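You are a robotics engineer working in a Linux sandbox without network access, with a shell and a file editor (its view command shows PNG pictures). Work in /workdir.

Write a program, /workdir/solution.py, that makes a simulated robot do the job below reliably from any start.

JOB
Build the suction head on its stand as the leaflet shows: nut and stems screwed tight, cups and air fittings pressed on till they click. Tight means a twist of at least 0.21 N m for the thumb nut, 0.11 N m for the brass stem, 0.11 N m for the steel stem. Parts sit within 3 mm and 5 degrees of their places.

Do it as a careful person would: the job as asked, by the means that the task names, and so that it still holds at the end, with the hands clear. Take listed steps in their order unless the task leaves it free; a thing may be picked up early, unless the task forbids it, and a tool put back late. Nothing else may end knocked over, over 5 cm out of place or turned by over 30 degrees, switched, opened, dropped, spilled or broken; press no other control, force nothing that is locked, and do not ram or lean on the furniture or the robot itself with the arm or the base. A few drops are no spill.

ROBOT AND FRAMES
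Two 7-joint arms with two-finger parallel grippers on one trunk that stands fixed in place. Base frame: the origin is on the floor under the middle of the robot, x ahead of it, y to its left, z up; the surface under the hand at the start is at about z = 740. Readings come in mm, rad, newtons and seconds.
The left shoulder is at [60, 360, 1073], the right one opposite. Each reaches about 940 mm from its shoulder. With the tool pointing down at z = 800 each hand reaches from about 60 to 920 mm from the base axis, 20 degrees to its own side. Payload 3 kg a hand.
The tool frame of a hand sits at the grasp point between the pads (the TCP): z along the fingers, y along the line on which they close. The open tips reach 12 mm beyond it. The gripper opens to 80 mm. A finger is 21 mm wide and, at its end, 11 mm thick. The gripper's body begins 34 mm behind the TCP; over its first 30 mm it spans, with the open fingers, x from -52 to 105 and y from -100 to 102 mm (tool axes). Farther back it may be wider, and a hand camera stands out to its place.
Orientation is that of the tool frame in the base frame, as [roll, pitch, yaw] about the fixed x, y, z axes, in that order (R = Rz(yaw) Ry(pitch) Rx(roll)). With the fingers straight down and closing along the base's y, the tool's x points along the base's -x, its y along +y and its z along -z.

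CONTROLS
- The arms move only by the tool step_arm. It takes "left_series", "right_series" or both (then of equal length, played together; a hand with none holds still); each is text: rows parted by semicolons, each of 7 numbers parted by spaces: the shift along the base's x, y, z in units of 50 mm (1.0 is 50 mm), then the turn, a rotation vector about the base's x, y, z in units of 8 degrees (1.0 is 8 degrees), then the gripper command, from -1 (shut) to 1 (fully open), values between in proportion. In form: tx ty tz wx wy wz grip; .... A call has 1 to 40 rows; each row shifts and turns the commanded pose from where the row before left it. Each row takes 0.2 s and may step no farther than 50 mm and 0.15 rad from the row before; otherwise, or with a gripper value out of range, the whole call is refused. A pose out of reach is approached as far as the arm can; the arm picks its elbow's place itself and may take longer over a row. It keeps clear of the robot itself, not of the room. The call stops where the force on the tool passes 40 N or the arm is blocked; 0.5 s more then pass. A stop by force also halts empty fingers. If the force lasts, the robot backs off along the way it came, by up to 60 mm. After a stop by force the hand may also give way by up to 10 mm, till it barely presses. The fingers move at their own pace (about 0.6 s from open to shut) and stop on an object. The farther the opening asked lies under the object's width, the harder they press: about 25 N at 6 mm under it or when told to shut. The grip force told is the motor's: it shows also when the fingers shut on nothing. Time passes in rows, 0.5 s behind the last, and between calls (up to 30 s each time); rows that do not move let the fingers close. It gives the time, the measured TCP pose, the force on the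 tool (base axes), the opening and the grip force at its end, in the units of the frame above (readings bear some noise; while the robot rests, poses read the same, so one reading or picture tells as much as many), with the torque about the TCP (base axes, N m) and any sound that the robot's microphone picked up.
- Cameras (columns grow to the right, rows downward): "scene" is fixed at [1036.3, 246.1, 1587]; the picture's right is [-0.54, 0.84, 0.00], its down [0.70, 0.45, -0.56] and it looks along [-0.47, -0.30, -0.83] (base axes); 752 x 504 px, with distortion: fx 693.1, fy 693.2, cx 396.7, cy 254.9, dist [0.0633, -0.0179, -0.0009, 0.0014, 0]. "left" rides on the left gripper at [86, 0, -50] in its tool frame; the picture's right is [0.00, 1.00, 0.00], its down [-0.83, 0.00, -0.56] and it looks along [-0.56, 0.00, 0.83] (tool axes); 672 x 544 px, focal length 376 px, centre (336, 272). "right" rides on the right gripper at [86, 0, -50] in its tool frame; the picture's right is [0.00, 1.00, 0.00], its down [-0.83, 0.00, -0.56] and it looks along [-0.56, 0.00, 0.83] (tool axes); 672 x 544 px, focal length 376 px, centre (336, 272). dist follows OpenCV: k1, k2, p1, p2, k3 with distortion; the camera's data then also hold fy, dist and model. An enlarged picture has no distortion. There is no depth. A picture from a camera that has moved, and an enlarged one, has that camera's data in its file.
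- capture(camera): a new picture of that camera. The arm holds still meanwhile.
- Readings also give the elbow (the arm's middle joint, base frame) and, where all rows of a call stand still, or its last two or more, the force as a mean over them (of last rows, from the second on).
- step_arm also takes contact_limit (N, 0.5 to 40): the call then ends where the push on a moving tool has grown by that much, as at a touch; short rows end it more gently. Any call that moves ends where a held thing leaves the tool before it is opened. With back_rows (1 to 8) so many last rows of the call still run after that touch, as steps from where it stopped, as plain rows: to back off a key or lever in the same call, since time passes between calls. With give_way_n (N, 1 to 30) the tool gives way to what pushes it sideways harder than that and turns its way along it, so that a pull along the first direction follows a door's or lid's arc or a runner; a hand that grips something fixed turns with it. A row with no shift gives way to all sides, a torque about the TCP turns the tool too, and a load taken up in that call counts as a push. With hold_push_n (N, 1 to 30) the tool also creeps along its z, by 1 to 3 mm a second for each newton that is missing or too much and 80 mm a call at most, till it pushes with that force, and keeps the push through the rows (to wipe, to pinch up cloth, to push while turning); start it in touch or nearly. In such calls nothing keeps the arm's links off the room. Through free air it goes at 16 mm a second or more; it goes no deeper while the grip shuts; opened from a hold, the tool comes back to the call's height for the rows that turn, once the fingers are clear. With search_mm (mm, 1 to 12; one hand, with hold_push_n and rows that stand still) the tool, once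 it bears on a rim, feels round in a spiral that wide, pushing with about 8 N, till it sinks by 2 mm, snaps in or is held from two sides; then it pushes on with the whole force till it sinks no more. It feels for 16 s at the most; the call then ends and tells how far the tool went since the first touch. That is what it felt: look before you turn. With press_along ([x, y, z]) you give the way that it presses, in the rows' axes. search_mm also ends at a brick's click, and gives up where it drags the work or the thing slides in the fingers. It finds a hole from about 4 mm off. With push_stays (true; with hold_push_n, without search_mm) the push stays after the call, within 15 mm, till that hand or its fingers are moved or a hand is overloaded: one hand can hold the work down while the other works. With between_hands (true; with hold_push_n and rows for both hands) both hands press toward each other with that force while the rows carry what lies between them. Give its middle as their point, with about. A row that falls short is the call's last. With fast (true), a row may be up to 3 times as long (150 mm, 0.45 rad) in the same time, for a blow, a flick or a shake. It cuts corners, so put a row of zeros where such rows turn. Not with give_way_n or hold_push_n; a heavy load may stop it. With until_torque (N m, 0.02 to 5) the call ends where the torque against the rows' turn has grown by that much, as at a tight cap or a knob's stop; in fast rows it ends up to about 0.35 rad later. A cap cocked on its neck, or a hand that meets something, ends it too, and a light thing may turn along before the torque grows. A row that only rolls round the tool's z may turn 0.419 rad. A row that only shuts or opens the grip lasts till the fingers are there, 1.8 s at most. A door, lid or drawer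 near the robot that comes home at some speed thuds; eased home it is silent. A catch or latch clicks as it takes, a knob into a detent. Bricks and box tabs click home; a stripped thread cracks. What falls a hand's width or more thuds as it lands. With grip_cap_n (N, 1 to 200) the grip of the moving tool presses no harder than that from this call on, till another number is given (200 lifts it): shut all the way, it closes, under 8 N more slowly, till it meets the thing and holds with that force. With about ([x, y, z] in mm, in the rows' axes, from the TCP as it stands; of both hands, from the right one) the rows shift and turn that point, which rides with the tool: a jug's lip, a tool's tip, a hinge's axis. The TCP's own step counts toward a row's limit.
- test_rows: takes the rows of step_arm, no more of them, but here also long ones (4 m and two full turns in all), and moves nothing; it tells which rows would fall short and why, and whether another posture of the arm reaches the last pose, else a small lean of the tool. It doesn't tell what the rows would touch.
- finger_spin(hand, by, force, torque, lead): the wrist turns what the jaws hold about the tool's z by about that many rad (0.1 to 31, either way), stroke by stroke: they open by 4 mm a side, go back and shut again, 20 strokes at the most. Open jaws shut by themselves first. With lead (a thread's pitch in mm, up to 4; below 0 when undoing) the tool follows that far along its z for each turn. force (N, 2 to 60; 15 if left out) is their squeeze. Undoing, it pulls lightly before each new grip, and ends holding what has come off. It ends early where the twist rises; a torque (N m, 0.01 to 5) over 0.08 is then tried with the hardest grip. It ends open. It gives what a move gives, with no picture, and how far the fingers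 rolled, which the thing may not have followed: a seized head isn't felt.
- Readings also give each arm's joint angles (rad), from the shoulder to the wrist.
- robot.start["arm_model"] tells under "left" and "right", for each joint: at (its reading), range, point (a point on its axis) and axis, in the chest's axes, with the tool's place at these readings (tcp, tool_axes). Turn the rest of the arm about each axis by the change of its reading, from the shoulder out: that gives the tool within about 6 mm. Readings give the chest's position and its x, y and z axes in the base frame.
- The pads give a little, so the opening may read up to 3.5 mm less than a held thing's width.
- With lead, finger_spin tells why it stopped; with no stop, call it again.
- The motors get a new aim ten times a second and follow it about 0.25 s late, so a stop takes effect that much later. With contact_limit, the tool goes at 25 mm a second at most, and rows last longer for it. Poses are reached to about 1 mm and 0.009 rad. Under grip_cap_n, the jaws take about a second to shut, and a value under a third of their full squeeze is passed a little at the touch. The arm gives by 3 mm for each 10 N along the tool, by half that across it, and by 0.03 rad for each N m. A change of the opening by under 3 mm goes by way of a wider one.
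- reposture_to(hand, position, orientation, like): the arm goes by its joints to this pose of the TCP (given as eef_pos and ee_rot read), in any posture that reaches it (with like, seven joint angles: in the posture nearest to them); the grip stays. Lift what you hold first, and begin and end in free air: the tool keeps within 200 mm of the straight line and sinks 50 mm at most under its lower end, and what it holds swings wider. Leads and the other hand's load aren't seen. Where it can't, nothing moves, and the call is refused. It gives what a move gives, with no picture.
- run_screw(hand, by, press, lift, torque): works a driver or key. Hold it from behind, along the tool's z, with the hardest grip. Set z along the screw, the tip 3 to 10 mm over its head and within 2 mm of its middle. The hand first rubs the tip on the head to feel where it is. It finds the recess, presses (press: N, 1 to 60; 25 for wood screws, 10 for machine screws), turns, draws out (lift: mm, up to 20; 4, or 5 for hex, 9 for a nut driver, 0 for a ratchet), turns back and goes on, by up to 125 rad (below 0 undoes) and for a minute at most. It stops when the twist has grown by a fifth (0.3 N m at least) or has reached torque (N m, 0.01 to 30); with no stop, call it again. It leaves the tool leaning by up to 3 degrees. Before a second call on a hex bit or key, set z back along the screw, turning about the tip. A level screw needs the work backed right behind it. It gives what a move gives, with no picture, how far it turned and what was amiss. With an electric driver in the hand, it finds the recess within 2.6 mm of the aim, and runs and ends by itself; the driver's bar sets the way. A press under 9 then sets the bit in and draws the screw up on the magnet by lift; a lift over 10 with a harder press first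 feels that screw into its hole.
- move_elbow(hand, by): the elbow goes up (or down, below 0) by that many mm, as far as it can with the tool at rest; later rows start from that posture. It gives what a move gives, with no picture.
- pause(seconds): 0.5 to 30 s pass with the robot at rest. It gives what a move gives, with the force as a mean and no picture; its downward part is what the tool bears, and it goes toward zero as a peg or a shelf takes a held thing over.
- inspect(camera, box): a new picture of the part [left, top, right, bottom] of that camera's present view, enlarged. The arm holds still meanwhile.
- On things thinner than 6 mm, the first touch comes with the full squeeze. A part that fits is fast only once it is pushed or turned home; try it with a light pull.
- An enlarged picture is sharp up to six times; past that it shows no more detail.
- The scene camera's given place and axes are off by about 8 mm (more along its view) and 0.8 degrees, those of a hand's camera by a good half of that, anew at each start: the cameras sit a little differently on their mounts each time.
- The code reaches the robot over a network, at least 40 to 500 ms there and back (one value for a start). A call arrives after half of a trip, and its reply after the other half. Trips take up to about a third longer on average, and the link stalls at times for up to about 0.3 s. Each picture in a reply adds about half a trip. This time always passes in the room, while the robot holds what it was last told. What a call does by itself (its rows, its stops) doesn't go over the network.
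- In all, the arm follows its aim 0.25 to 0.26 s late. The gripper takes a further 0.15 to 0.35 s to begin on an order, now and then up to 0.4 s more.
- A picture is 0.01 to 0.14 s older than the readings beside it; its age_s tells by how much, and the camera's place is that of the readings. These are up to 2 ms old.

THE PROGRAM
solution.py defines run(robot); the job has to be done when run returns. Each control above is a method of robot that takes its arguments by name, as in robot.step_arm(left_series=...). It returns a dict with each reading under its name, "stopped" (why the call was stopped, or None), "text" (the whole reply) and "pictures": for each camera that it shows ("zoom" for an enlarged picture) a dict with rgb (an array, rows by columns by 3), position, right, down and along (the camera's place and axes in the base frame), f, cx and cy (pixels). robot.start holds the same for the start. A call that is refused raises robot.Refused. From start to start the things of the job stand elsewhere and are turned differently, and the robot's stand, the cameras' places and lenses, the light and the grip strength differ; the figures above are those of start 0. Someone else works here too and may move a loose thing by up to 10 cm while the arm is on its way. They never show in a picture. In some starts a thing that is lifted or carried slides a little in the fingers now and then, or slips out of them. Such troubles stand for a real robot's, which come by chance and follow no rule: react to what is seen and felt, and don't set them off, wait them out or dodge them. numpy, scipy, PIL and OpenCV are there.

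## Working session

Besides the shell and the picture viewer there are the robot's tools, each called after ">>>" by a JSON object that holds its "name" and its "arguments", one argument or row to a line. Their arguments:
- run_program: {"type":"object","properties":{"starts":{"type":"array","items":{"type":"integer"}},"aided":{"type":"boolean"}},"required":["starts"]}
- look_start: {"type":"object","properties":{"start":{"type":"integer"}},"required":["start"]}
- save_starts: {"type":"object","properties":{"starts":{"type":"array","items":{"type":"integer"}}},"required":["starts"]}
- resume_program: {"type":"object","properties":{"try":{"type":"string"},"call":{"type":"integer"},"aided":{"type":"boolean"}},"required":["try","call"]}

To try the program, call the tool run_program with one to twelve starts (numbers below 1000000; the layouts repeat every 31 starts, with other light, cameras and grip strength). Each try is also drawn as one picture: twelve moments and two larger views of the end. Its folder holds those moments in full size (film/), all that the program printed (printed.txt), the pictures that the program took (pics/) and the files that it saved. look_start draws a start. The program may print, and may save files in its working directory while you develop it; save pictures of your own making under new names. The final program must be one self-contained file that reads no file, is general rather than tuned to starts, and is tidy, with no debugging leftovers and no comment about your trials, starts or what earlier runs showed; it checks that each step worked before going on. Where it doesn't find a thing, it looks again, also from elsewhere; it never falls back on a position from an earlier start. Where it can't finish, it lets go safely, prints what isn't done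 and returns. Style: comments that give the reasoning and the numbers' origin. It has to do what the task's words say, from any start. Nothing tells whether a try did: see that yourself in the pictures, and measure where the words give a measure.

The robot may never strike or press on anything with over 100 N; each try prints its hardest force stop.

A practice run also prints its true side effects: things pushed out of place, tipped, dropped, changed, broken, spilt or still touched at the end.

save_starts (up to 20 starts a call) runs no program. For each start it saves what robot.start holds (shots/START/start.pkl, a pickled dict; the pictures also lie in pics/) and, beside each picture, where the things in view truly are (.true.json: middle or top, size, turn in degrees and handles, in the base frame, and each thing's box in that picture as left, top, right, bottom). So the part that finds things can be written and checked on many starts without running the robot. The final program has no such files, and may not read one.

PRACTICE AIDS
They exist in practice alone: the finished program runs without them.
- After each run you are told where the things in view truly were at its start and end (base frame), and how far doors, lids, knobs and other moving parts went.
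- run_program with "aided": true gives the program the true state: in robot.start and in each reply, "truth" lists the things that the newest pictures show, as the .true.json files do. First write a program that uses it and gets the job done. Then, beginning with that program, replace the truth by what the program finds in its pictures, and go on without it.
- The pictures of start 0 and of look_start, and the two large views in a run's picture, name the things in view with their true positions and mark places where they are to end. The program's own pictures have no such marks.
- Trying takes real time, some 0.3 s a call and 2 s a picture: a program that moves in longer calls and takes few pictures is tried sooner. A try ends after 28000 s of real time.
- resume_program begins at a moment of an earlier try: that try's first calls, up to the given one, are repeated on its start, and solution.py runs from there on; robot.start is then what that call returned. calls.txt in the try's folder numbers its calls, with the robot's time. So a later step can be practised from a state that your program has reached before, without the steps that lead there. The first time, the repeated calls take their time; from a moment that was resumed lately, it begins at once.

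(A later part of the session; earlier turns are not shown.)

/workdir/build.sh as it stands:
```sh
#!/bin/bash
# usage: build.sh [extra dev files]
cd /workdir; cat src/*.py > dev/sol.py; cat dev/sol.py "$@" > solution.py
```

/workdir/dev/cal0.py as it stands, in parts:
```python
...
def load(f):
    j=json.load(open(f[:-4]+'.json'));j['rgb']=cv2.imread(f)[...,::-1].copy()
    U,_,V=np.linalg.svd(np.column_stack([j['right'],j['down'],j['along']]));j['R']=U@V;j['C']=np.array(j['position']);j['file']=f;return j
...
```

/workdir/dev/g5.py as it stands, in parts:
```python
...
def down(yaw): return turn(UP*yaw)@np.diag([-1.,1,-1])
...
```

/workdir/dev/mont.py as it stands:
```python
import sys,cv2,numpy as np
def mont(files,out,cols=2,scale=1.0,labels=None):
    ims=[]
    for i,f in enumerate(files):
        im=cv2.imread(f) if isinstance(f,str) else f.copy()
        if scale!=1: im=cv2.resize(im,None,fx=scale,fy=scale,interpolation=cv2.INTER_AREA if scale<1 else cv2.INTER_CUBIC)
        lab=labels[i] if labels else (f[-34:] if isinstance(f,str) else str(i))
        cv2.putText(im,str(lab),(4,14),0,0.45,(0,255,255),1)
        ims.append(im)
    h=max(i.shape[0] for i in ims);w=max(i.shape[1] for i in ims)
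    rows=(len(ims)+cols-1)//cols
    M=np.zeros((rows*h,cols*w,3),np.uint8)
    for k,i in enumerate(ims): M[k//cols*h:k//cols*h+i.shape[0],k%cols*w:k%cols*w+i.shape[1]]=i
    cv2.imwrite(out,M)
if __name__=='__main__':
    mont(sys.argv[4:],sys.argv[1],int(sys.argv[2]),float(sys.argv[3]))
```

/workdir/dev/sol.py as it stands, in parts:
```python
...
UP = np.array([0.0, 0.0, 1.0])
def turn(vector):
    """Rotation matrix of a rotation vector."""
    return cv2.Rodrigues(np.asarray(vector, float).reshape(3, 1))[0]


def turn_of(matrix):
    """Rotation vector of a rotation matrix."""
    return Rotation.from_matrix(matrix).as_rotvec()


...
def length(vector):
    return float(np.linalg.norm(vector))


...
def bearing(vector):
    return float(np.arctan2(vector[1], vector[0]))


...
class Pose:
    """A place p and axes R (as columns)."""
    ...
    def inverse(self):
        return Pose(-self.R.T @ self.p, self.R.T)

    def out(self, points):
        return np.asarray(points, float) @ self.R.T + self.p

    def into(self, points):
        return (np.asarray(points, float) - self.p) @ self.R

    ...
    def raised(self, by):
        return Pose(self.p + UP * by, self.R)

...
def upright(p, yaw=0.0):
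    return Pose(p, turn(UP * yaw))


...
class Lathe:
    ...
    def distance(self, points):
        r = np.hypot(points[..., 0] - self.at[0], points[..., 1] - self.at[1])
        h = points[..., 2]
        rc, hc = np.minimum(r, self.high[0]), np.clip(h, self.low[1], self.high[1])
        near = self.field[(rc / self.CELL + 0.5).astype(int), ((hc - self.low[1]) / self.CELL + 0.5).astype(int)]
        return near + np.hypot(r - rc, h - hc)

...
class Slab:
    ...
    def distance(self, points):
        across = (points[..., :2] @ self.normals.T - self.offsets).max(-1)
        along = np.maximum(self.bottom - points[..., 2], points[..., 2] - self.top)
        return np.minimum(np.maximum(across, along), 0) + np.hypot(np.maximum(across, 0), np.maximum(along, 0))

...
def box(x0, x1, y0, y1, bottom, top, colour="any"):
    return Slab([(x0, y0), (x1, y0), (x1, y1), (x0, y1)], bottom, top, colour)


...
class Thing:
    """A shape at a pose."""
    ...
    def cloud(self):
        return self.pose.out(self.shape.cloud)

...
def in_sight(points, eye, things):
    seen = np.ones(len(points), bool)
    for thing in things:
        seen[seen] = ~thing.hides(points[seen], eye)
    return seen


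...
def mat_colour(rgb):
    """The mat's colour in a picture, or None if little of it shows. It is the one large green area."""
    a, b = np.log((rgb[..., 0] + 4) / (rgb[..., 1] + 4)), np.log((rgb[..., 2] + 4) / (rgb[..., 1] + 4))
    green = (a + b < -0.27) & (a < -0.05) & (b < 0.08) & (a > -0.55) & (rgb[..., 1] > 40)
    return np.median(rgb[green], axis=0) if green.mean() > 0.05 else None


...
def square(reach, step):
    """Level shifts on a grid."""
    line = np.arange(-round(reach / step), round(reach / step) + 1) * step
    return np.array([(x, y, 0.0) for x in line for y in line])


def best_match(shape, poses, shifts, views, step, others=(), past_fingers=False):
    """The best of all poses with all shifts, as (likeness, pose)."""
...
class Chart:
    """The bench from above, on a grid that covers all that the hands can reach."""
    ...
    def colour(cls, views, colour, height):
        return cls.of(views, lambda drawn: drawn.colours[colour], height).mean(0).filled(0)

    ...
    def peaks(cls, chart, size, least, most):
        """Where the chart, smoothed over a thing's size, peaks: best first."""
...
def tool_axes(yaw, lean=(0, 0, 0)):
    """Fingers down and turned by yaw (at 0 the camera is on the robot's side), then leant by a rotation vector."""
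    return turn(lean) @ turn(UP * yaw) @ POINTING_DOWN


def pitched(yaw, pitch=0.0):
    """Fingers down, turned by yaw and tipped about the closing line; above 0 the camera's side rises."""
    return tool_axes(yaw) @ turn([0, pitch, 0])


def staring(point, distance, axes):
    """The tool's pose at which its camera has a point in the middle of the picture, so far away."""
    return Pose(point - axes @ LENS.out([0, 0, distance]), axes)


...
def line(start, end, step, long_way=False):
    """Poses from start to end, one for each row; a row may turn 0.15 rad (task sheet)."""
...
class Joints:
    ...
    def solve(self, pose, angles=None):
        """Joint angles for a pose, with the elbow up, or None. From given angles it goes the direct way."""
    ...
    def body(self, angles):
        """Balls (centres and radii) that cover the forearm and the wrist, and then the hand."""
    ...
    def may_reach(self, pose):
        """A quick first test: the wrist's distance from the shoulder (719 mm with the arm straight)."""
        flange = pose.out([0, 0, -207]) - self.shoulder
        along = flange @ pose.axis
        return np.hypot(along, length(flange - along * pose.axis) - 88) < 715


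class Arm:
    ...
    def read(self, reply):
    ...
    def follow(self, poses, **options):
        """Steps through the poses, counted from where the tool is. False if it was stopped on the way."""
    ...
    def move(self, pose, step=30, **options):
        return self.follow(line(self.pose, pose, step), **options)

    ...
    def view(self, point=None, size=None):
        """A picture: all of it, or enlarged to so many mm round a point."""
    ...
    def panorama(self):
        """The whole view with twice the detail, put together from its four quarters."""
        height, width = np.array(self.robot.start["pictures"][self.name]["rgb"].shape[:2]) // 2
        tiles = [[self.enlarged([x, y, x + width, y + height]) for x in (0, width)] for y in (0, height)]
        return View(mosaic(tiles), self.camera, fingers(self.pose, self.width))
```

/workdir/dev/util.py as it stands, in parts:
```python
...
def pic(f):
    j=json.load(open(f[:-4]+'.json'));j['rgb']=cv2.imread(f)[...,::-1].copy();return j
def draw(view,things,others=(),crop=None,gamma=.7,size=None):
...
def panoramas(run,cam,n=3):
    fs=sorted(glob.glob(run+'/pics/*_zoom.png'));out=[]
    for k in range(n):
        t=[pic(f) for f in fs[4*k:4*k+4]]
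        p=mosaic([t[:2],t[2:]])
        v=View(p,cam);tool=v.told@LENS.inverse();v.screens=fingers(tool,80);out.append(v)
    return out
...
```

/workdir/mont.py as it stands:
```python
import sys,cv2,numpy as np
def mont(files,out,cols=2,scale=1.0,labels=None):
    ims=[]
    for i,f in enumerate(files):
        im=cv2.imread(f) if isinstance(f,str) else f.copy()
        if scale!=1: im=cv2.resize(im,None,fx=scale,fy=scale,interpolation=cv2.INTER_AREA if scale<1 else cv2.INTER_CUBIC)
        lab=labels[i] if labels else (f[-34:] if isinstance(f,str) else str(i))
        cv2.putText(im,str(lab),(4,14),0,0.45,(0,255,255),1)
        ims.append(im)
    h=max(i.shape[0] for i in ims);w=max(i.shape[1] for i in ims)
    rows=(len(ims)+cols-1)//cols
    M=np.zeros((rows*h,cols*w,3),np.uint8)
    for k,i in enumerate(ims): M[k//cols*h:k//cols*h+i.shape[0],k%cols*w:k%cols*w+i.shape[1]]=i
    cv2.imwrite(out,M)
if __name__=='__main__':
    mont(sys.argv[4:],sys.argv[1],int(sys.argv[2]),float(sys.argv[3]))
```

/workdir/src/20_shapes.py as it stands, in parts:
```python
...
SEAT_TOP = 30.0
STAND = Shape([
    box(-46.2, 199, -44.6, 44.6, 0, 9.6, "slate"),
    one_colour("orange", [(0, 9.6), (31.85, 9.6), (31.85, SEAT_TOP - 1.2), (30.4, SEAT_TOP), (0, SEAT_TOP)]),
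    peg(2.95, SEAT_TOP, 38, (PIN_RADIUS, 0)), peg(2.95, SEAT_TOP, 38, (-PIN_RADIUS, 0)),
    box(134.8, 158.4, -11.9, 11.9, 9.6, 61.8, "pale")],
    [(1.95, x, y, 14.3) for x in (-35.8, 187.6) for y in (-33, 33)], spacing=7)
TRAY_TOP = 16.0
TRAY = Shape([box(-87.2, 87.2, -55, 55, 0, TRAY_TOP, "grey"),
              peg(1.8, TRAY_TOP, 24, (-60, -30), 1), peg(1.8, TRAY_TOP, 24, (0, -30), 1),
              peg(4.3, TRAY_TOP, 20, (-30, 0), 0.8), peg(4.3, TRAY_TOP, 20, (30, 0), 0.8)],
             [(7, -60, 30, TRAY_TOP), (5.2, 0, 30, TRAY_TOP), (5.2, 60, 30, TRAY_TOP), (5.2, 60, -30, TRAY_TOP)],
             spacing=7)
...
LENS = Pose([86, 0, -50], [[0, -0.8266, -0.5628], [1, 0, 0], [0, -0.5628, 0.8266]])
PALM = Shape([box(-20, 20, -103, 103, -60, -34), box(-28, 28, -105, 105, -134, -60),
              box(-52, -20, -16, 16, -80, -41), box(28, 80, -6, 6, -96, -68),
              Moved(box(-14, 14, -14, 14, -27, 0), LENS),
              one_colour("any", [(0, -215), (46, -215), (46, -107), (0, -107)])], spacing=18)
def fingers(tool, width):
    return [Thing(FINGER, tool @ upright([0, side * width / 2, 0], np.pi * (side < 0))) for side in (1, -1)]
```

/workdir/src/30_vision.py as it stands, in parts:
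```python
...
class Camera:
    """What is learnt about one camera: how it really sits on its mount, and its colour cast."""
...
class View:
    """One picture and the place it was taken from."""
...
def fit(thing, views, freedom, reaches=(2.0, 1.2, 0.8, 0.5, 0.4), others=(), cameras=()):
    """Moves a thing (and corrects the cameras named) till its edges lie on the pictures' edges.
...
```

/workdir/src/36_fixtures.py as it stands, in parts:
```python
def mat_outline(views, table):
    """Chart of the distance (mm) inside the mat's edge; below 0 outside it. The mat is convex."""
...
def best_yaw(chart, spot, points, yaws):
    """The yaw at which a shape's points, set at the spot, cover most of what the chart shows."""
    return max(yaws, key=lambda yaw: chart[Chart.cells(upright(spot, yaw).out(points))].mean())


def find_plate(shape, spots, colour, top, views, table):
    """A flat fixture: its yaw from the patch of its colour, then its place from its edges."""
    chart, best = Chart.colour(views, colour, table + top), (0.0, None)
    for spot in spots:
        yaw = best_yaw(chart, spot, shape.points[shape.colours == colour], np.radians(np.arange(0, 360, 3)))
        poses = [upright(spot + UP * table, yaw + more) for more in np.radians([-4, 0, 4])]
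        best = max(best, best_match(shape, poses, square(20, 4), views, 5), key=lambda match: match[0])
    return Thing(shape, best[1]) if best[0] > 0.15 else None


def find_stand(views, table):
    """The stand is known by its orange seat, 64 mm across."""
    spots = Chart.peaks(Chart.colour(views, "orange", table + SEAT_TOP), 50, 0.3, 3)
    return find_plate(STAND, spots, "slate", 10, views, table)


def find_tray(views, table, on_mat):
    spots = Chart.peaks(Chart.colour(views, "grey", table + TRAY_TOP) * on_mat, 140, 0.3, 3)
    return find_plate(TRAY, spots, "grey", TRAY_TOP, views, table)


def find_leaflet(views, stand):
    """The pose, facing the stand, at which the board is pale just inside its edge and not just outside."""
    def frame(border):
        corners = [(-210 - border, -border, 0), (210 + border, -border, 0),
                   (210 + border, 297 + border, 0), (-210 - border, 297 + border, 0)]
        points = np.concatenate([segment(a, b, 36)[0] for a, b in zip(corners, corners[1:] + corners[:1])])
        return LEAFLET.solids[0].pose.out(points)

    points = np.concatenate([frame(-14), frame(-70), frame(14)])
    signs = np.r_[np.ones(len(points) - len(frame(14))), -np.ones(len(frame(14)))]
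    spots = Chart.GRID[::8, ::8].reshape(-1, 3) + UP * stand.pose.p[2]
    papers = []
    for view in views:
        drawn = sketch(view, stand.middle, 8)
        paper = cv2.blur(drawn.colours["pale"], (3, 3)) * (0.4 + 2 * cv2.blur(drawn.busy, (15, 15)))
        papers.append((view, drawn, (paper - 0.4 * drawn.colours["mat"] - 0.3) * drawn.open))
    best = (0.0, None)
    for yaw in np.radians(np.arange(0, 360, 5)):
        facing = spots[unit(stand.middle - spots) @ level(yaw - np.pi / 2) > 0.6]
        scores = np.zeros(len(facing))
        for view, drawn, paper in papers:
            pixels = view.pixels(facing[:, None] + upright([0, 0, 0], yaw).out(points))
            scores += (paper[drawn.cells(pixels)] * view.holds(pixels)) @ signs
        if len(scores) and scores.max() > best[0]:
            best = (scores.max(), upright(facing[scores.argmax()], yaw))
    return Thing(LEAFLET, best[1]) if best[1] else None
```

```bash
cd /workdir && python3 - <<'E'
s=open('src/20_shapes.py').read()
s=s.replace('box(-46.2, 199, -44.6, 44.6, 0, 9.6, "slate")','box(-53.7, 198.9, -44.8, 44.8, 0, 9.6, "slate")')
s=s.replace('for x in (-35.8, 187.6) for y in (-33, 33)','for x in (-42.3, 187.5) for y in (-33, 33)')
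s=s.replace('''TRAY_TOP = 16.0
''','''TRAY_TOP = 16.0
TRAY_ON_BENCH = Pose([219.6, 139.9, 0])  # the tray is bolted down beside the stand
''')
open('src/20_shapes.py','w').write(s)
s=open('src/36_fixtures.py').read()
a=s.index('def find_plate');b=s.index('def find_leaflet')
s=s[:a]+'''def find_stand(views, table):
    """The stand is known by its orange seat, 64 mm across; the dark plate gives its yaw."""
    plate, best = Chart.colour(views, "slate", table + 10), (0.15, None)
    for spot in Chart.peaks(Chart.colour(views, "orange", table + SEAT_TOP), 50, 0.3, 3):
        yaw = best_yaw(plate, spot, STAND.points[STAND.colours == "slate"], np.radians(np.arange(0, 360, 3)))
        poses = [upright(spot + UP * table, yaw + more) for more in np.radians([-4, 0, 4])]
        best = max(best, best_match(STAND, poses, square(20, 4), views, 5), key=lambda match: match[0])
    return Thing(STAND, best[1]) if best[1] else None


'''+s[b:]
open('src/36_fixtures.py','w').write(s)
E
cat > src/50_space.py <<'E'
# ---------------------------------------------------------------------------
# Free space: how near a pose comes to things, and ways from one pose to another.
# ---------------------------------------------------------------------------

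class Setback(Exception):
    """A step didn't work; it may be tried anew."""


class Space:
    """What one arm has to keep clear of, as it is known now."""

    FAR = 40.0  # gaps are told up to this width
    TRAVEL_GAP = 20.0  # over half a row's step, so that nothing is passed through between two rows

    def __init__(self, bench, arm, ignoring=()):
        self.arm, self.table, self.leaflet = arm, bench.table, bench.leaflet
        self.cloud = np.concatenate([thing.cloud for thing in bench.things() if thing not in ignoring])
        other = bench.other(arm)
        self.balls, self.radii, _ = other.joints.body(other.angles)

    def hand_gap(self, tool, width):
        """The palm is known less well than the fingers, so it counts as 3 mm larger."""
        local = tool.into(self.cloud)
        local = local[(np.abs(local - [30, 0, -100]) < [125, 145, 155]).all(1)]
        gap = self.FAR
        for piece, slack in [(Thing(PALM, Pose()), 3)] + [(finger, 0) for finger in fingers(Pose(), width)]:
            gap = min(gap, tool.out(piece.cloud)[:, 2].min() - self.table - slack)
            if len(local):
                gap = min(gap, piece.gap(local) - slack)
        return gap

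    def thing_gap(self, thing):
        return min(self.FAR, thing.gap(self.cloud), thing.cloud[:, 2].min() - self.table)

    def arm_gap(self, angles):
        centres, radii, count = self.arm.joints.body(angles)
        apart = np.linalg.norm(centres[:, None] - self.balls, axis=2) - radii[:, None] - self.radii
        return min(apart.min(), (self.leaflet.distance(centres[:count]) - radii[:count]).min(),
                   (centres[:count, 2] - radii[:count]).min() - self.table)

    def reaches(self, tool):
        """Whether the arm gets there without touching the leaflet or the other arm."""
        if not self.arm.joints.may_reach(tool):
            return False
        angles = self.arm.joints.solve(tool)
        return angles is not None and self.arm_gap(angles) > 8

    def gap(self, tool):
        """For the hand as it is now, with its load."""
        gap = self.hand_gap(tool, self.arm.width)
        return min(gap, self.thing_gap(Thing(self.arm.load.shape, tool @ self.arm.hold))) if self.arm.load else gap

    def allows(self, poses):
        """Near its two ends a way may be as close to things as the ends are."""
        ends = [(end.p, self.gap(end)) for end in (self.arm.pose, poses[-1])]
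        angles = self.arm.angles
        arm_gap = min(5, self.arm_gap(angles) - 1)
        for pose in poses:
            angles = self.arm.joints.solve(pose, angles)
            need = min([self.TRAVEL_GAP] + [gap - 1 + 0.1 * length(pose.p - p) for p, gap in ends])
            if angles is None or self.arm_gap(angles) < arm_gap or self.gap(pose) < need:
                return False
        return True

    def lowest(self, tool):
        """Height of the lowest point of the hand and its load above the table."""
        points = [PALM.cloud, [[0, 0, 14]]] + ([self.arm.hold.out(self.arm.load.shape.cloud)] if self.arm.load else [])
        return tool.out(np.concatenate(points))[:, 2].min() - self.table

    def route(self, goal, step=36):
        """Up, across and down. The lowest way is taken, as a load may slip, but none under 85 mm:
        that clears any loose part, also one that isn't where it was seen."""
        start = self.arm.pose
        for height in (0, 85, 130, 175, 230, 300, 360):
            if height == 0 and length(goal.p[:2] - start.p[:2]) > 30:
                continue
            a, b = (end.raised(max(0.0, height - self.lowest(end))) for end in (start, goal))
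            # The last choice is by a place in front of the shoulder, where the wrist is free to turn.
            detour = Pose([520, 130 * self.arm.side, max(a.p[2], b.p[2])], tool_axes(-0.6 * self.arm.side))
            for corners, long_way in (([a, b], False), ([a, b], True), ([a, detour, b], False)):
                legs = zip([start] + corners, corners + [goal])
                poses = [pose for c, d in legs if c is not d and (length(c.p - d.p) > 0.1 or c.R.tolist() != d.R.tolist())
                         for pose in line(c, d, step, long_way and c is a and d is b)]
                if not poses or self.allows(poses):
                    return poses
        return None


E
cat > src/55_bench.py <<'E'
# ---------------------------------------------------------------------------
# The bench as it is known, and the looking that keeps it known.
# ---------------------------------------------------------------------------

class Bench:
    # Places and yaws from which a hand's camera, 20 degrees off the vertical, takes in the whole bench.
    # The fingertips then are 360 mm up, a hand's width over the leaflet.
    LOOKOUTS = [([400, -60, 460], 0.0), ([600, 230, 450], -1.57), ([800, -20, 450], -3.13)]

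    def __init__(self, robot):
        self.arms = [Arm(robot, "left"), Arm(robot, "right")]
        self.table = 740.0  # "about", by the task sheet; measured along with the stand
        self.stand = self.tray = self.leaflet = self.mat = None
        self.parts = []
        self.calibrated = []

    def other(self, arm):
        return self.arms[arm is self.arms[0]]

    def things(self):
        held = [arm.load for arm in self.arms]
        return [self.stand, self.tray, self.leaflet] + [part for part in self.parts if part.pose and part not in held]

    def home(self, arm):
        """High beside the shoulder, out of the other arm's way."""
        return Pose([300, 380 * arm.side, self.table + 510], tool_axes(0))

    def go(self, arm, goal):
        """Brings a hand to a pose by a free way, with the other one at home."""
        other = self.other(arm)
        if length(other.pose.p - self.home(other).p) > 30:
            self.travel(other, self.home(other))
        self.travel(arm, goal)

    def travel(self, arm, goal):
        poses = Space(self, arm).route(goal)
        if poses is None:
            raise Setback(f"no free way for the {arm.name} hand")
        if not arm.follow(poses + [goal]):
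            raise Setback(f"the {arm.name} hand was stopped on its way: {arm.stopped}")
        if length(arm.pose.p - goal.p) > 8:
            raise Setback(f"the {arm.name} hand fell short")

    def first_look(self):
        """Finds the stand and the leaflet. Till then the hands stay above anything that a bench may hold."""
        left, right = self.arms
        for arm in self.arms:
            arm.order = 80.0
            arm.move(arm.pose.raised(max(0.0, self.table + 390 - arm.pose.p[2])), 40)
        right.move(self.home(right), 45)
        views = []
        for place, yaw in self.LOOKOUTS:
            pose = staring(np.array(place) + UP * self.table, 0, pitched(yaw, 0.25))
            left.follow(line(left.pose, pose, 45) + [pose] * 2)
            views.append(left.panorama())
        left.camera.cast = np.median([c for c in (mat_colour(view.rgb) for view in views) if c is not None], axis=0)
        self.stand = find_stand(views, self.table)
        fit(self.stand, views, [15, 15, 4, 0, 0, 0.1], (10, 7, 5, 3, 2, 1.5, 1), cameras=[left.camera])
        self.table = self.stand.pose.p[2]
        self.tray = Thing(TRAY, self.stand.pose @ TRAY_ON_BENCH)
        self.leaflet = find_leaflet(views, self.stand)
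        fit(self.leaflet, views, [15, 15, 0, 0, 0, 0.1], (16, 12, 8, 5, 3, 2))
        self.mat = mat_outline(views, self.table)
        return views

    def viewpoint(self, arm, point, distance, yaw, pitch, space):
        """A free pose from which the camera looks at a point, as near to the wish as can be."""
        for more, turned, tipped in sorted(itertools.product((0, 40, 90), np.arange(-3, 3.1, 0.3), (0, 0.3, -0.3, 0.6)),
                                           key=lambda c: c[0] / 80 + abs(c[1]) + 1.5 * abs(c[2])):
            pose = staring(point, distance + more, pitched(yaw + turned, pitch + tipped))
            if arm.joints.may_reach(pose) and space.lowest(pose) > 85 and space.hand_gap(pose, 80) > 20 \
                    and space.reaches(pose) and in_sight(point[None], (pose @ LENS).p, [self.leaflet])[0]:
                return pose
        raise Setback("no place to look from")

    def calibrate(self, arm, views):
        """The camera's mount is off by some mm. Seen from all round, the stand stays put only if that is allowed for."""
        seat, space = self.stand.pose.out([0, 0, SEAT_TOP]), Space(self, arm)
        ahead = bearing(seat - arm.joints.shoulder)
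        first = arm is self.arms[0]
        for yaw, pitch in ((-3.0, 0.0), (-2.0, 0.7), (-1.0, 0.0), (0.2, 0.0), (1.4, 0.5)):
            self.go(arm, self.viewpoint(arm, seat, 170, ahead + yaw * arm.side, pitch, space))
            views = views + [arm.view(seat, 110)]
            if not first and len(views) < 3:
                views.append(arm.view())
        freedom = [5, 5, 4, 0, 0, 0.02] if first else [0.5, 0.5, 0.3, 0, 0, 0.002]
        share = fit(self.stand, views, freedom, (2, 1.5, 1, 0.7, 0.5, 0.4) if first else (10, 7, 5, 3, 2, 1, 0.7, 0.5, 0.4),
                    cameras=[arm.camera])
        self.calibrated.append(arm)
        return share, views


E
cat > dev/e2.py <<'E'

import pickle,time
np.set_printoptions(precision=2,suppress=True,linewidth=200)
def run(robot):
    b=Bench(robot);L,R=b.arms
    V=b.first_look()
    p0=b.stand.pose.p.copy();e0=L.camera.error.p.copy()
    share,V=b.calibrate(L,V)
    print(p0,e0,'->',b.stand.pose.p,L.camera.error.p,round(share,2))
    share,W=b.calibrate(R,[])
    print(b.stand.pose.p,R.camera.error.p,round(share,2))
    pickle.dump(dict(stand=(b.stand.pose.p,b.stand.pose.R),leaflet=(b.leaflet.pose.p,b.leaflet.pose.R),cams=[(a.camera.error.p,a.camera.error.R) for a in b.arms]),open('state.pkl','wb'))
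E
./build.sh dev/e2.py
```

```text
(no output)
```

>>> {"name": "run_program", "arguments": {
  "starts": [3,6,7,12,15,29],
  "aided": true
}}

```text
start 3: the program crashed; ended at 41 s after 28 calls; force stops 0; side effects: none; picture: runs/010_start3/film.png
truly, at the start (base frame, mm): tool flange middle [708.0, -50.0, 772.0], turned 19.0 degrees; spacer middle [722.0, 125.0, 747.0], turned 153.0 degrees; tool arm middle [766.0, -134.0, 745.0], turned 179.0 degrees; thick washer middle [779.0, 41.0, 744.0], turned 3.0 degrees; brass stem middle [345.0, -106.0, 770.0], turned -17.0 degrees; suction cup middle [464.0, -172.0, 753.0], turned 169.0 degrees; steel stem middle [445.0, 110.0, 770.0], turned 107.0 degrees; suction cup middle [615.0, -138.0, 753.0], turned -72.0 degrees; air fitting middle [617.0, -26.0, 754.0], turned 94.0 degrees; air fitting middle [379.0, -191.0, 754.0], turned -18.0 degrees; thumb nut middle [854.0, -40.0, 749.0], turned -154.0 degrees; leaflet middle [566.0, -320.0, 873.0], turned 178.0 degrees
truly, at the end (base frame, mm): tool flange middle [708.0, -50.0, 772.0], turned 19.0 degrees; spacer middle [722.0, 125.0, 747.0], turned 153.0 degrees; tool arm middle [766.0, -134.0, 745.0], turned 179.0 degrees; thick washer middle [779.0, 41.0, 744.0], turned 3.0 degrees; brass stem middle [345.0, -106.0, 770.0], turned -17.0 degrees; suction cup middle [464.0, -172.0, 753.0], turned 169.0 degrees; steel stem middle [445.0, 110.0, 770.0], turned 107.0 degrees; suction cup middle [615.0, -138.0, 753.0], turned -72.0 degrees; air fitting middle [617.0, -26.0, 754.0], turned 94.0 degrees; air fitting middle [379.0, -191.0, 754.0], turned -18.0 degrees; thumb nut middle [854.0, -40.0, 749.0], turned -154.0 degrees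; leaflet middle [566.0, -320.0, 873.0], turned 178.0 degrees
[683.64  48.73 738.67] [-0.07  5.49 -0.99] -> [684.06  49.29 740.12] [-0.28  5.31 -3.73] 0.75
Traceback (most recent call last):
  File "solution.py", line 1106, in run
    share,W=b.calibrate(R,[])
            ~~~~~~~~~~~^^^^^^
  File "solution.py", line 1086, in calibrate
    self.go(arm, self.viewpoint(arm, seat, 170, ahead + yaw * arm.side, pitch, space))
                 ~~~~~~~~~~~~~~^^^^^^^^^^^^^^^^^^^^^^^^^^^^^^^^^^^^^^^^^^^^^^^^^^^^^^
  File "solution.py", line 1078, in viewpoint
    raise Setback("no place to look from")
<run_path>.Setback: no place to look from

start 6: the program crashed; ended at 52 s after 28 calls; force stops 0; side effects: none; picture: runs/010_start6/film.png
truly, at the start (base frame, mm): tool flange middle [821.0, 89.0, 772.0], turned 4.0 degrees; spacer middle [561.0, -50.0, 747.0], turned 77.0 degrees; tool arm middle [688.0, -130.0, 745.0], turned 180.0 degrees; thick washer middle [503.0, 121.0, 744.0], turned 76.0 degrees; brass stem middle [669.0, -190.0, 770.0], turned 28.0 degrees; suction cup middle [693.0, -95.0, 753.0], turned 161.0 degrees; steel stem middle [545.0, -161.0, 749.0], turned -117.0 degrees; suction cup middle [414.0, 31.0, 753.0], turned 114.0 degrees; air fitting middle [290.0, -138.0, 754.0], turned -160.0 degrees; air fitting middle [639.0, -59.0, 754.0], turned -167.0 degrees; thumb nut middle [865.0, 21.0, 749.0], turned 102.0 degrees; leaflet middle [511.0, -327.0, 873.0], turned -179.0 degrees; seal carton middle [875.0, -375.0, 755.0], turned -178.0 degrees; seal carton middle [872.0, -432.0, 755.0], turned 177.0 degrees
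truly, at the end (base frame, mm): tool flange middle [821.0, 89.0, 772.0], turned 4.0 degrees; spacer middle [561.0, -50.0, 747.0], turned 77.0 degrees; tool arm middle [688.0, -130.0, 745.0], turned 180.0 degrees; thick washer middle [503.0, 121.0, 744.0], turned 76.0 degrees; brass stem middle [669.0, -190.0, 770.0], turned 28.0 degrees; suction cup middle [693.0, -95.0, 753.0], turned 161.0 degrees; steel stem middle [545.0, -161.0, 749.0], turned -117.0 degrees; suction cup middle [414.0, 31.0, 753.0], turned 114.0 degrees; air fitting middle [290.0, -138.0, 754.0], turned -160.0 degrees; air fitting middle [639.0, -59.0, 754.0], turned -167.0 degrees; thumb nut middle [865.0, 21.0, 749.0], turned 102.0 degrees; leaflet middle [511.0, -327.0, 873.0], turned -179.0 degrees
[635.14  49.06 739.64] [-2.54  2.52 -1.34] -> [635.47  49.49 740.29] [-1.63  1.67 -3.24] 0.83
Traceback (most recent call last):
  File "solution.py", line 1106, in run
    share,W=b.calibrate(R,[])
            ~~~~~~~~~~~^^^^^^
  File "solution.py", line 1086, in calibrate
    self.go(arm, self.viewpoint(arm, seat, 170, ahead + yaw * arm.side, pitch, space))
                 ~~~~~~~~~~~~~~^^^^^^^^^^^^^^^^^^^^^^^^^^^^^^^^^^^^^^^^^^^^^^^^^^^^^^
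  File "solution.py", line 1078, in viewpoint
    raise Setback("no place to look from")
<run_path>.Setback: no place to look from

start 7: the program crashed; ended at 44 s after 28 calls; force stops 0; side effects: none; picture: runs/010_start7/film.png
truly, at the start (base frame, mm): tool flange middle [877.0, 48.0, 772.0], turned -158.0 degrees; spacer middle [601.0, -73.0, 747.0], turned -29.0 degrees; tool arm middle [680.0, -157.0, 745.0], turned 176.0 degrees; thick washer middle [780.0, 160.0, 744.0], turned -43.0 degrees; brass stem middle [558.0, 8.0, 761.0], turned -137.0 degrees; suction cup middle [426.0, -8.0, 753.0], turned 54.0 degrees; steel stem middle [364.0, 2.0, 770.0], turned -54.0 degrees; suction cup middle [711.0, -155.0, 763.0], turned 179.0 degrees; air fitting middle [315.0, -125.0, 754.0], turned -116.0 degrees; air fitting middle [384.0, -155.0, 754.0], turned 45.0 degrees; thumb nut middle [741.0, 59.0, 749.0], turned 45.0 degrees; leaflet middle [550.0, -368.0, 873.0], turned -168.0 degrees; seal carton middle [875.0, -375.0, 755.0], turned -178.0 degrees
truly, at the end (base frame, mm): tool flange middle [877.0, 48.0, 772.0], turned -158.0 degrees; spacer middle [601.0, -73.0, 747.0], turned -29.0 degrees; tool arm middle [680.0, -157.0, 745.0], turned 176.0 degrees; thick washer middle [780.0, 160.0, 744.0], turned -43.0 degrees; brass stem middle [558.0, 8.0, 761.0], turned -137.0 degrees; suction cup middle [426.0, -8.0, 753.0], turned 54.0 degrees; steel stem middle [364.0, 2.0, 770.0], turned -54.0 degrees; suction cup middle [711.0, -155.0, 763.0], turned 179.0 degrees; air fitting middle [315.0, -125.0, 754.0], turned -116.0 degrees; air fitting middle [384.0, -155.0, 754.0], turned 45.0 degrees; thumb nut middle [741.0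, 59.0, 749.0], turned 45.0 degrees
[635.55  49.73 738.45] [-1.37 -1.   -4.33] -> [635.61  50.26 741.42] [-0.73 -0.4  -8.15] 0.77
Traceback (most recent call last):
  File "solution.py", line 1106, in run
    share,W=b.calibrate(R,[])
            ~~~~~~~~~~~^^^^^^
  File "solution.py", line 1086, in calibrate
    self.go(arm, self.viewpoint(arm, seat, 170, ahead + yaw * arm.side, pitch, space))
                 ~~~~~~~~~~~~~~^^^^^^^^^^^^^^^^^^^^^^^^^^^^^^^^^^^^^^^^^^^^^^^^^^^^^^
  File "solution.py", line 1078, in viewpoint
    raise Setback("no place to look from")
<run_path>.Setback: no place to look from

start 12: the program crashed; ended at 40 s after 28 calls; force stops 0; side effects: none; picture: runs/010_start12/film.png
truly, at the start (base frame, mm): tool flange middle [673.0, -34.0, 772.0], turned 5.0 degrees; spacer middle [790.0, 109.0, 747.0], turned 43.0 degrees; tool arm middle [836.0, -27.0, 745.0], turned -129.0 degrees; thick washer middle [821.0, 191.0, 744.0], turned -155.0 degrees; brass stem middle [603.0, 161.0, 751.0], turned -135.0 degrees; suction cup middle [795.0, -56.0, 763.0], turned -114.0 degrees; steel stem middle [742.0, -2.0, 770.0], turned 33.0 degrees; suction cup middle [858.0, -19.0, 763.0], turned 107.0 degrees; air fitting middle [653.0, -239.0, 754.0], turned -38.0 degrees; air fitting middle [479.0, -204.0, 754.0], turned 58.0 degrees; thumb nut middle [747.0, 246.0, 749.0], turned -147.0 degrees; leaflet middle [884.0, -276.0, 873.0], turned -130.0 degrees
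truly, at the end (base frame, mm): tool flange middle [673.0, -34.0, 772.0], turned 5.0 degrees; spacer middle [790.0, 109.0, 747.0], turned 43.0 degrees; tool arm middle [836.0, -27.0, 745.0], turned -129.0 degrees; thick washer middle [821.0, 191.0, 744.0], turned -155.0 degrees; brass stem middle [603.0, 161.0, 751.0], turned -135.0 degrees; suction cup middle [795.0, -56.0, 763.0], turned -114.0 degrees; steel stem middle [742.0, -2.0, 770.0], turned 33.0 degrees; suction cup middle [858.0, -19.0, 763.0], turned 107.0 degrees; air fitting middle [653.0, -239.0, 754.0], turned -38.0 degrees; air fitting middle [479.0, -204.0, 754.0], turned 58.0 degrees; thumb nut middle [747.0, 246.0, 749.0], turned -147.0 degrees; leaflet middle [884.0, -276.0, 873.0], turned -130.0 degrees
[660.97  96.34 737.9 ] [ 0.01 -1.91 -5.7 ] -> [660.85  96.49 740.64] [-2.11 -2.21 -8.24] 0.81
Traceback (most recent call last):
  File "solution.py", line 1106, in run
    share,W=b.calibrate(R,[])
            ~~~~~~~~~~~^^^^^^
  File "solution.py", line 1086, in calibrate
    self.go(arm, self.viewpoint(arm, seat, 170, ahead + yaw * arm.side, pitch, space))
                 ~~~~~~~~~~~~~~^^^^^^^^^^^^^^^^^^^^^^^^^^^^^^^^^^^^^^^^^^^^^^^^^^^^^^
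  File "solution.py", line 1078, in viewpoint
    raise Setback("no place to look from")
<run_path>.Setback: no place to look from

start 15: the program crashed; ended at 50 s after 28 calls; force stops 0; side effects: none; picture: runs/010_start15/film.png
truly, at the start (base frame, mm): tool flange middle [874.0, 191.0, 772.0], turned -12.0 degrees; spacer middle [636.0, 71.0, 747.0], turned -121.0 degrees; tool arm middle [785.0, 51.0, 745.0], turned -120.0 degrees; thick washer middle [720.0, 349.0, 744.0], turned 24.0 degrees; brass stem middle [671.0, -69.0, 770.0], turned -109.0 degrees; suction cup middle [613.0, 244.0, 752.0], turned -75.0 degrees; steel stem middle [403.0, -62.0, 770.0], turned 122.0 degrees; suction cup middle [458.0, -178.0, 753.0], turned 141.0 degrees; air fitting middle [555.0, -214.0, 754.0], turned -108.0 degrees; air fitting middle [426.0, -125.0, 754.0], turned 4.0 degrees; thumb nut middle [382.0, 50.0, 749.0], turned 42.0 degrees; leaflet middle [833.0, -176.0, 873.0], turned -127.0 degrees
truly, at the end (base frame, mm): tool flange middle [874.0, 191.0, 772.0], turned -12.0 degrees; spacer middle [636.0, 71.0, 747.0], turned -121.0 degrees; tool arm middle [785.0, 51.0, 745.0], turned -120.0 degrees; thick washer middle [720.0, 349.0, 744.0], turned 24.0 degrees; brass stem middle [671.0, -69.0, 770.0], turned -109.0 degrees; suction cup middle [613.0, 244.0, 752.0], turned -75.0 degrees; steel stem middle [403.0, -62.0, 770.0], turned 122.0 degrees; suction cup middle [458.0, -178.0, 753.0], turned 141.0 degrees; air fitting middle [555.0, -214.0, 754.0], turned -108.0 degrees; air fitting middle [426.0, -125.0, 754.0], turned 4.0 degrees; thumb nut middle [382.0, 50.0, 749.0], turned 42.0 degrees; leaflet middle [833.0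, -176.0, 873.0], turned -127.0 degrees
[589.31 165.32 741.32] [-2.91  0.62  3.28] -> [589.82 165.94 740.12] [-2.41 -0.93  3.4 ] 0.82
Traceback (most recent call last):
  File "solution.py", line 1106, in run
    share,W=b.calibrate(R,[])
            ~~~~~~~~~~~^^^^^^
  File "solution.py", line 1086, in calibrate
    self.go(arm, self.viewpoint(arm, seat, 170, ahead + yaw * arm.side, pitch, space))
                 ~~~~~~~~~~~~~~^^^^^^^^^^^^^^^^^^^^^^^^^^^^^^^^^^^^^^^^^^^^^^^^^^^^^^
  File "solution.py", line 1078, in viewpoint
    raise Setback("no place to look from")
<run_path>.Setback: no place to look from

start 29: the program crashed; ended at 42 s after 28 calls; force stops 0; side effects: none; picture: runs/010_start29/film.png
truly, at the start (base frame, mm): tool flange middle [847.0, -151.0, 772.0], turned 30.0 degrees; spacer middle [878.0, 56.0, 747.0], turned -55.0 degrees; tool arm middle [671.0, -59.0, 745.0], turned -146.0 degrees; thick washer middle [359.0, 66.0, 744.0], turned -93.0 degrees; brass stem middle [495.0, 26.0, 780.0], turned 153.0 degrees; suction cup middle [684.0, -12.0, 760.0], turned 126.0 degrees; steel stem middle [510.0, 120.0, 770.0], turned 116.0 degrees; suction cup middle [616.0, -131.0, 749.0], turned 30.0 degrees; air fitting middle [416.0, 126.0, 754.0], turned -158.0 degrees; air fitting middle [529.0, -170.0, 754.0], turned -29.0 degrees; thumb nut middle [607.0, 121.0, 749.0], turned 111.0 degrees; leaflet middle [565.0, -340.0, 873.0], turned -170.0 degrees
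truly, at the end (base frame, mm): tool flange middle [847.0, -151.0, 772.0], turned 30.0 degrees; spacer middle [878.0, 56.0, 747.0], turned -55.0 degrees; tool arm middle [671.0, -59.0, 745.0], turned -146.0 degrees; thick washer middle [359.0, 66.0, 744.0], turned -93.0 degrees; brass stem middle [495.0, 26.0, 780.0], turned 153.0 degrees; suction cup middle [684.0, -12.0, 760.0], turned 126.0 degrees; steel stem middle [510.0, 120.0, 770.0], turned 116.0 degrees; suction cup middle [616.0, -131.0, 749.0], turned 30.0 degrees; air fitting middle [416.0, 126.0, 754.0], turned -158.0 degrees; air fitting middle [529.0, -170.0, 754.0], turned -29.0 degrees; thumb nut middle [607.0, 121.0, 749.0], turned 111.0 degrees; leaflet middle [565.0, -340.0, 873.0], turned -170.0 degrees
[632.84  49.95 742.09] [ 4.63 -3.53  5.45] -> [633.8   49.73 740.92] [ 6.86 -4.76  6.33] 0.78
Traceback (most recent call last):
  File "solution.py", line 1106, in run
    share,W=b.calibrate(R,[])
            ~~~~~~~~~~~^^^^^^
  File "solution.py", line 1086, in calibrate
    self.go(arm, self.viewpoint(arm, seat, 170, ahead + yaw * arm.side, pitch, space))
                 ~~~~~~~~~~~~~~^^^^^^^^^^^^^^^^^^^^^^^^^^^^^^^^^^^^^^^^^^^^^^^^^^^^^^
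  File "solution.py", line 1078, in viewpoint
    raise Setback("no place to look from")
<run_path>.Setback: no place to look from
```

```bash
cd /workdir && cat > dev/t5.py <<'E'
from util import *
ims=[]
for run in sys.argv[1:]:
    cam=Camera();V=panoramas(run,cam)
    cam.cast=np.median([c for c in map(mat_colour,(v.rgb for v in V)) if c is not None],axis=0)
    st=find_stand(V,740)
    fit(st,V,[15,15,4,0,0,.1],(10,7,5,3,2,1.5,1),cameras=[cam])
    N=[View(pic(f),cam) for f in sorted(glob.glob(run+'/pics/*_zoom.png'))[12:17]]
    for v in N: v.screens=fingers(v.told@LENS.inverse(),80)
    fit(st,V+N,[5,5,4,0,0,.02],(2,1.5,1,.7,.5,.4),cameras=[cam])
    print(run,st.pose.p,np.degrees(st.pose.yaw).round(2),cam.error.p,turn_of(cam.error.R))
    out=[]
    for v in V+N:
        t=Thing(STAND,st.pose);sh=fit(t,[v],[2,2,0,0,0,.01],(1.2,.8,.5,.4));out.append((t.pose.p-st.pose.p)[:2])
    print('  ',np.round(out,2).tolist())
    if len(ims)<10: ims+=[draw(v,[st],gamma=.8) for v in N]
mont(ims,'v/a.png',5,.6)
E
python3 dev/t5.py runs/010_start*
```

```text
runs/010_start12 [660.854  96.495 740.641] -135.16 [-2.113 -2.206 -8.244] [0.005 0.    0.002]
   [[-0.01, 0.06], [-0.07, 0.01], [-0.02, 0.06], [0.13, -0.06], [-0.03, -0.03], [-0.01, 0.02], [0.37, 0.04], [0.01, -0.13]]
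runs/010_start15 [589.822 165.939 740.123] -135.08 [-2.411 -0.928  3.405] [ 0.002 -0.003 -0.003]
   [[-0.1, -0.28], [-0.04, -0.07], [0.01, -0.26], [-0.03, 0.17], [0.05, -0.0], [-0.09, 0.05], [0.01, 0.18], [-0.0, 0.04]]
runs/010_start29 [633.796  49.731 740.922] 179.73 [ 6.862 -4.755  6.332] [-0.009 -0.006  0.009]
   [[-0.1, 0.02], [-0.83, -0.22], [0.03, -0.08], [0.04, -0.03], [-0.16, 0.27], [0.19, -0.23], [0.02, -0.01], [0.43, 0.1]]
runs/010_start3 [684.059  49.29  740.119] -179.99 [-0.28   5.31  -3.727] [0.008 0.004 0.005]
   [[-0.59, -0.14], [-0.34, -0.37], [-0.06, -0.16], [0.16, 0.06], [-0.18, 0.54], [0.15, 0.17], [0.23, 0.07], [0.06, 0.05]]
runs/010_start6 [635.475  49.488 740.294] -179.97 [-1.633  1.673 -3.237] [-0.005 -0.007 -0.005]
   [[-0.55, -0.14], [-0.26, -0.31], [0.22, -0.23], [0.04, 0.12], [0.04, 0.04], [0.14, 0.06], [0.02, 0.07], [0.02, 0.05]]
runs/010_start7 [635.611  50.255 741.421] -179.77 [-0.73  -0.399 -8.146] [-0.007  0.002 -0.005]
   [[-0.21, -0.16], [-0.06, -0.58], [0.31, -0.32], [-0.01, 0.11], [-0.46, -0.05], [0.12, 0.12], [0.17, 0.24], [0.01, -0.07]]
```

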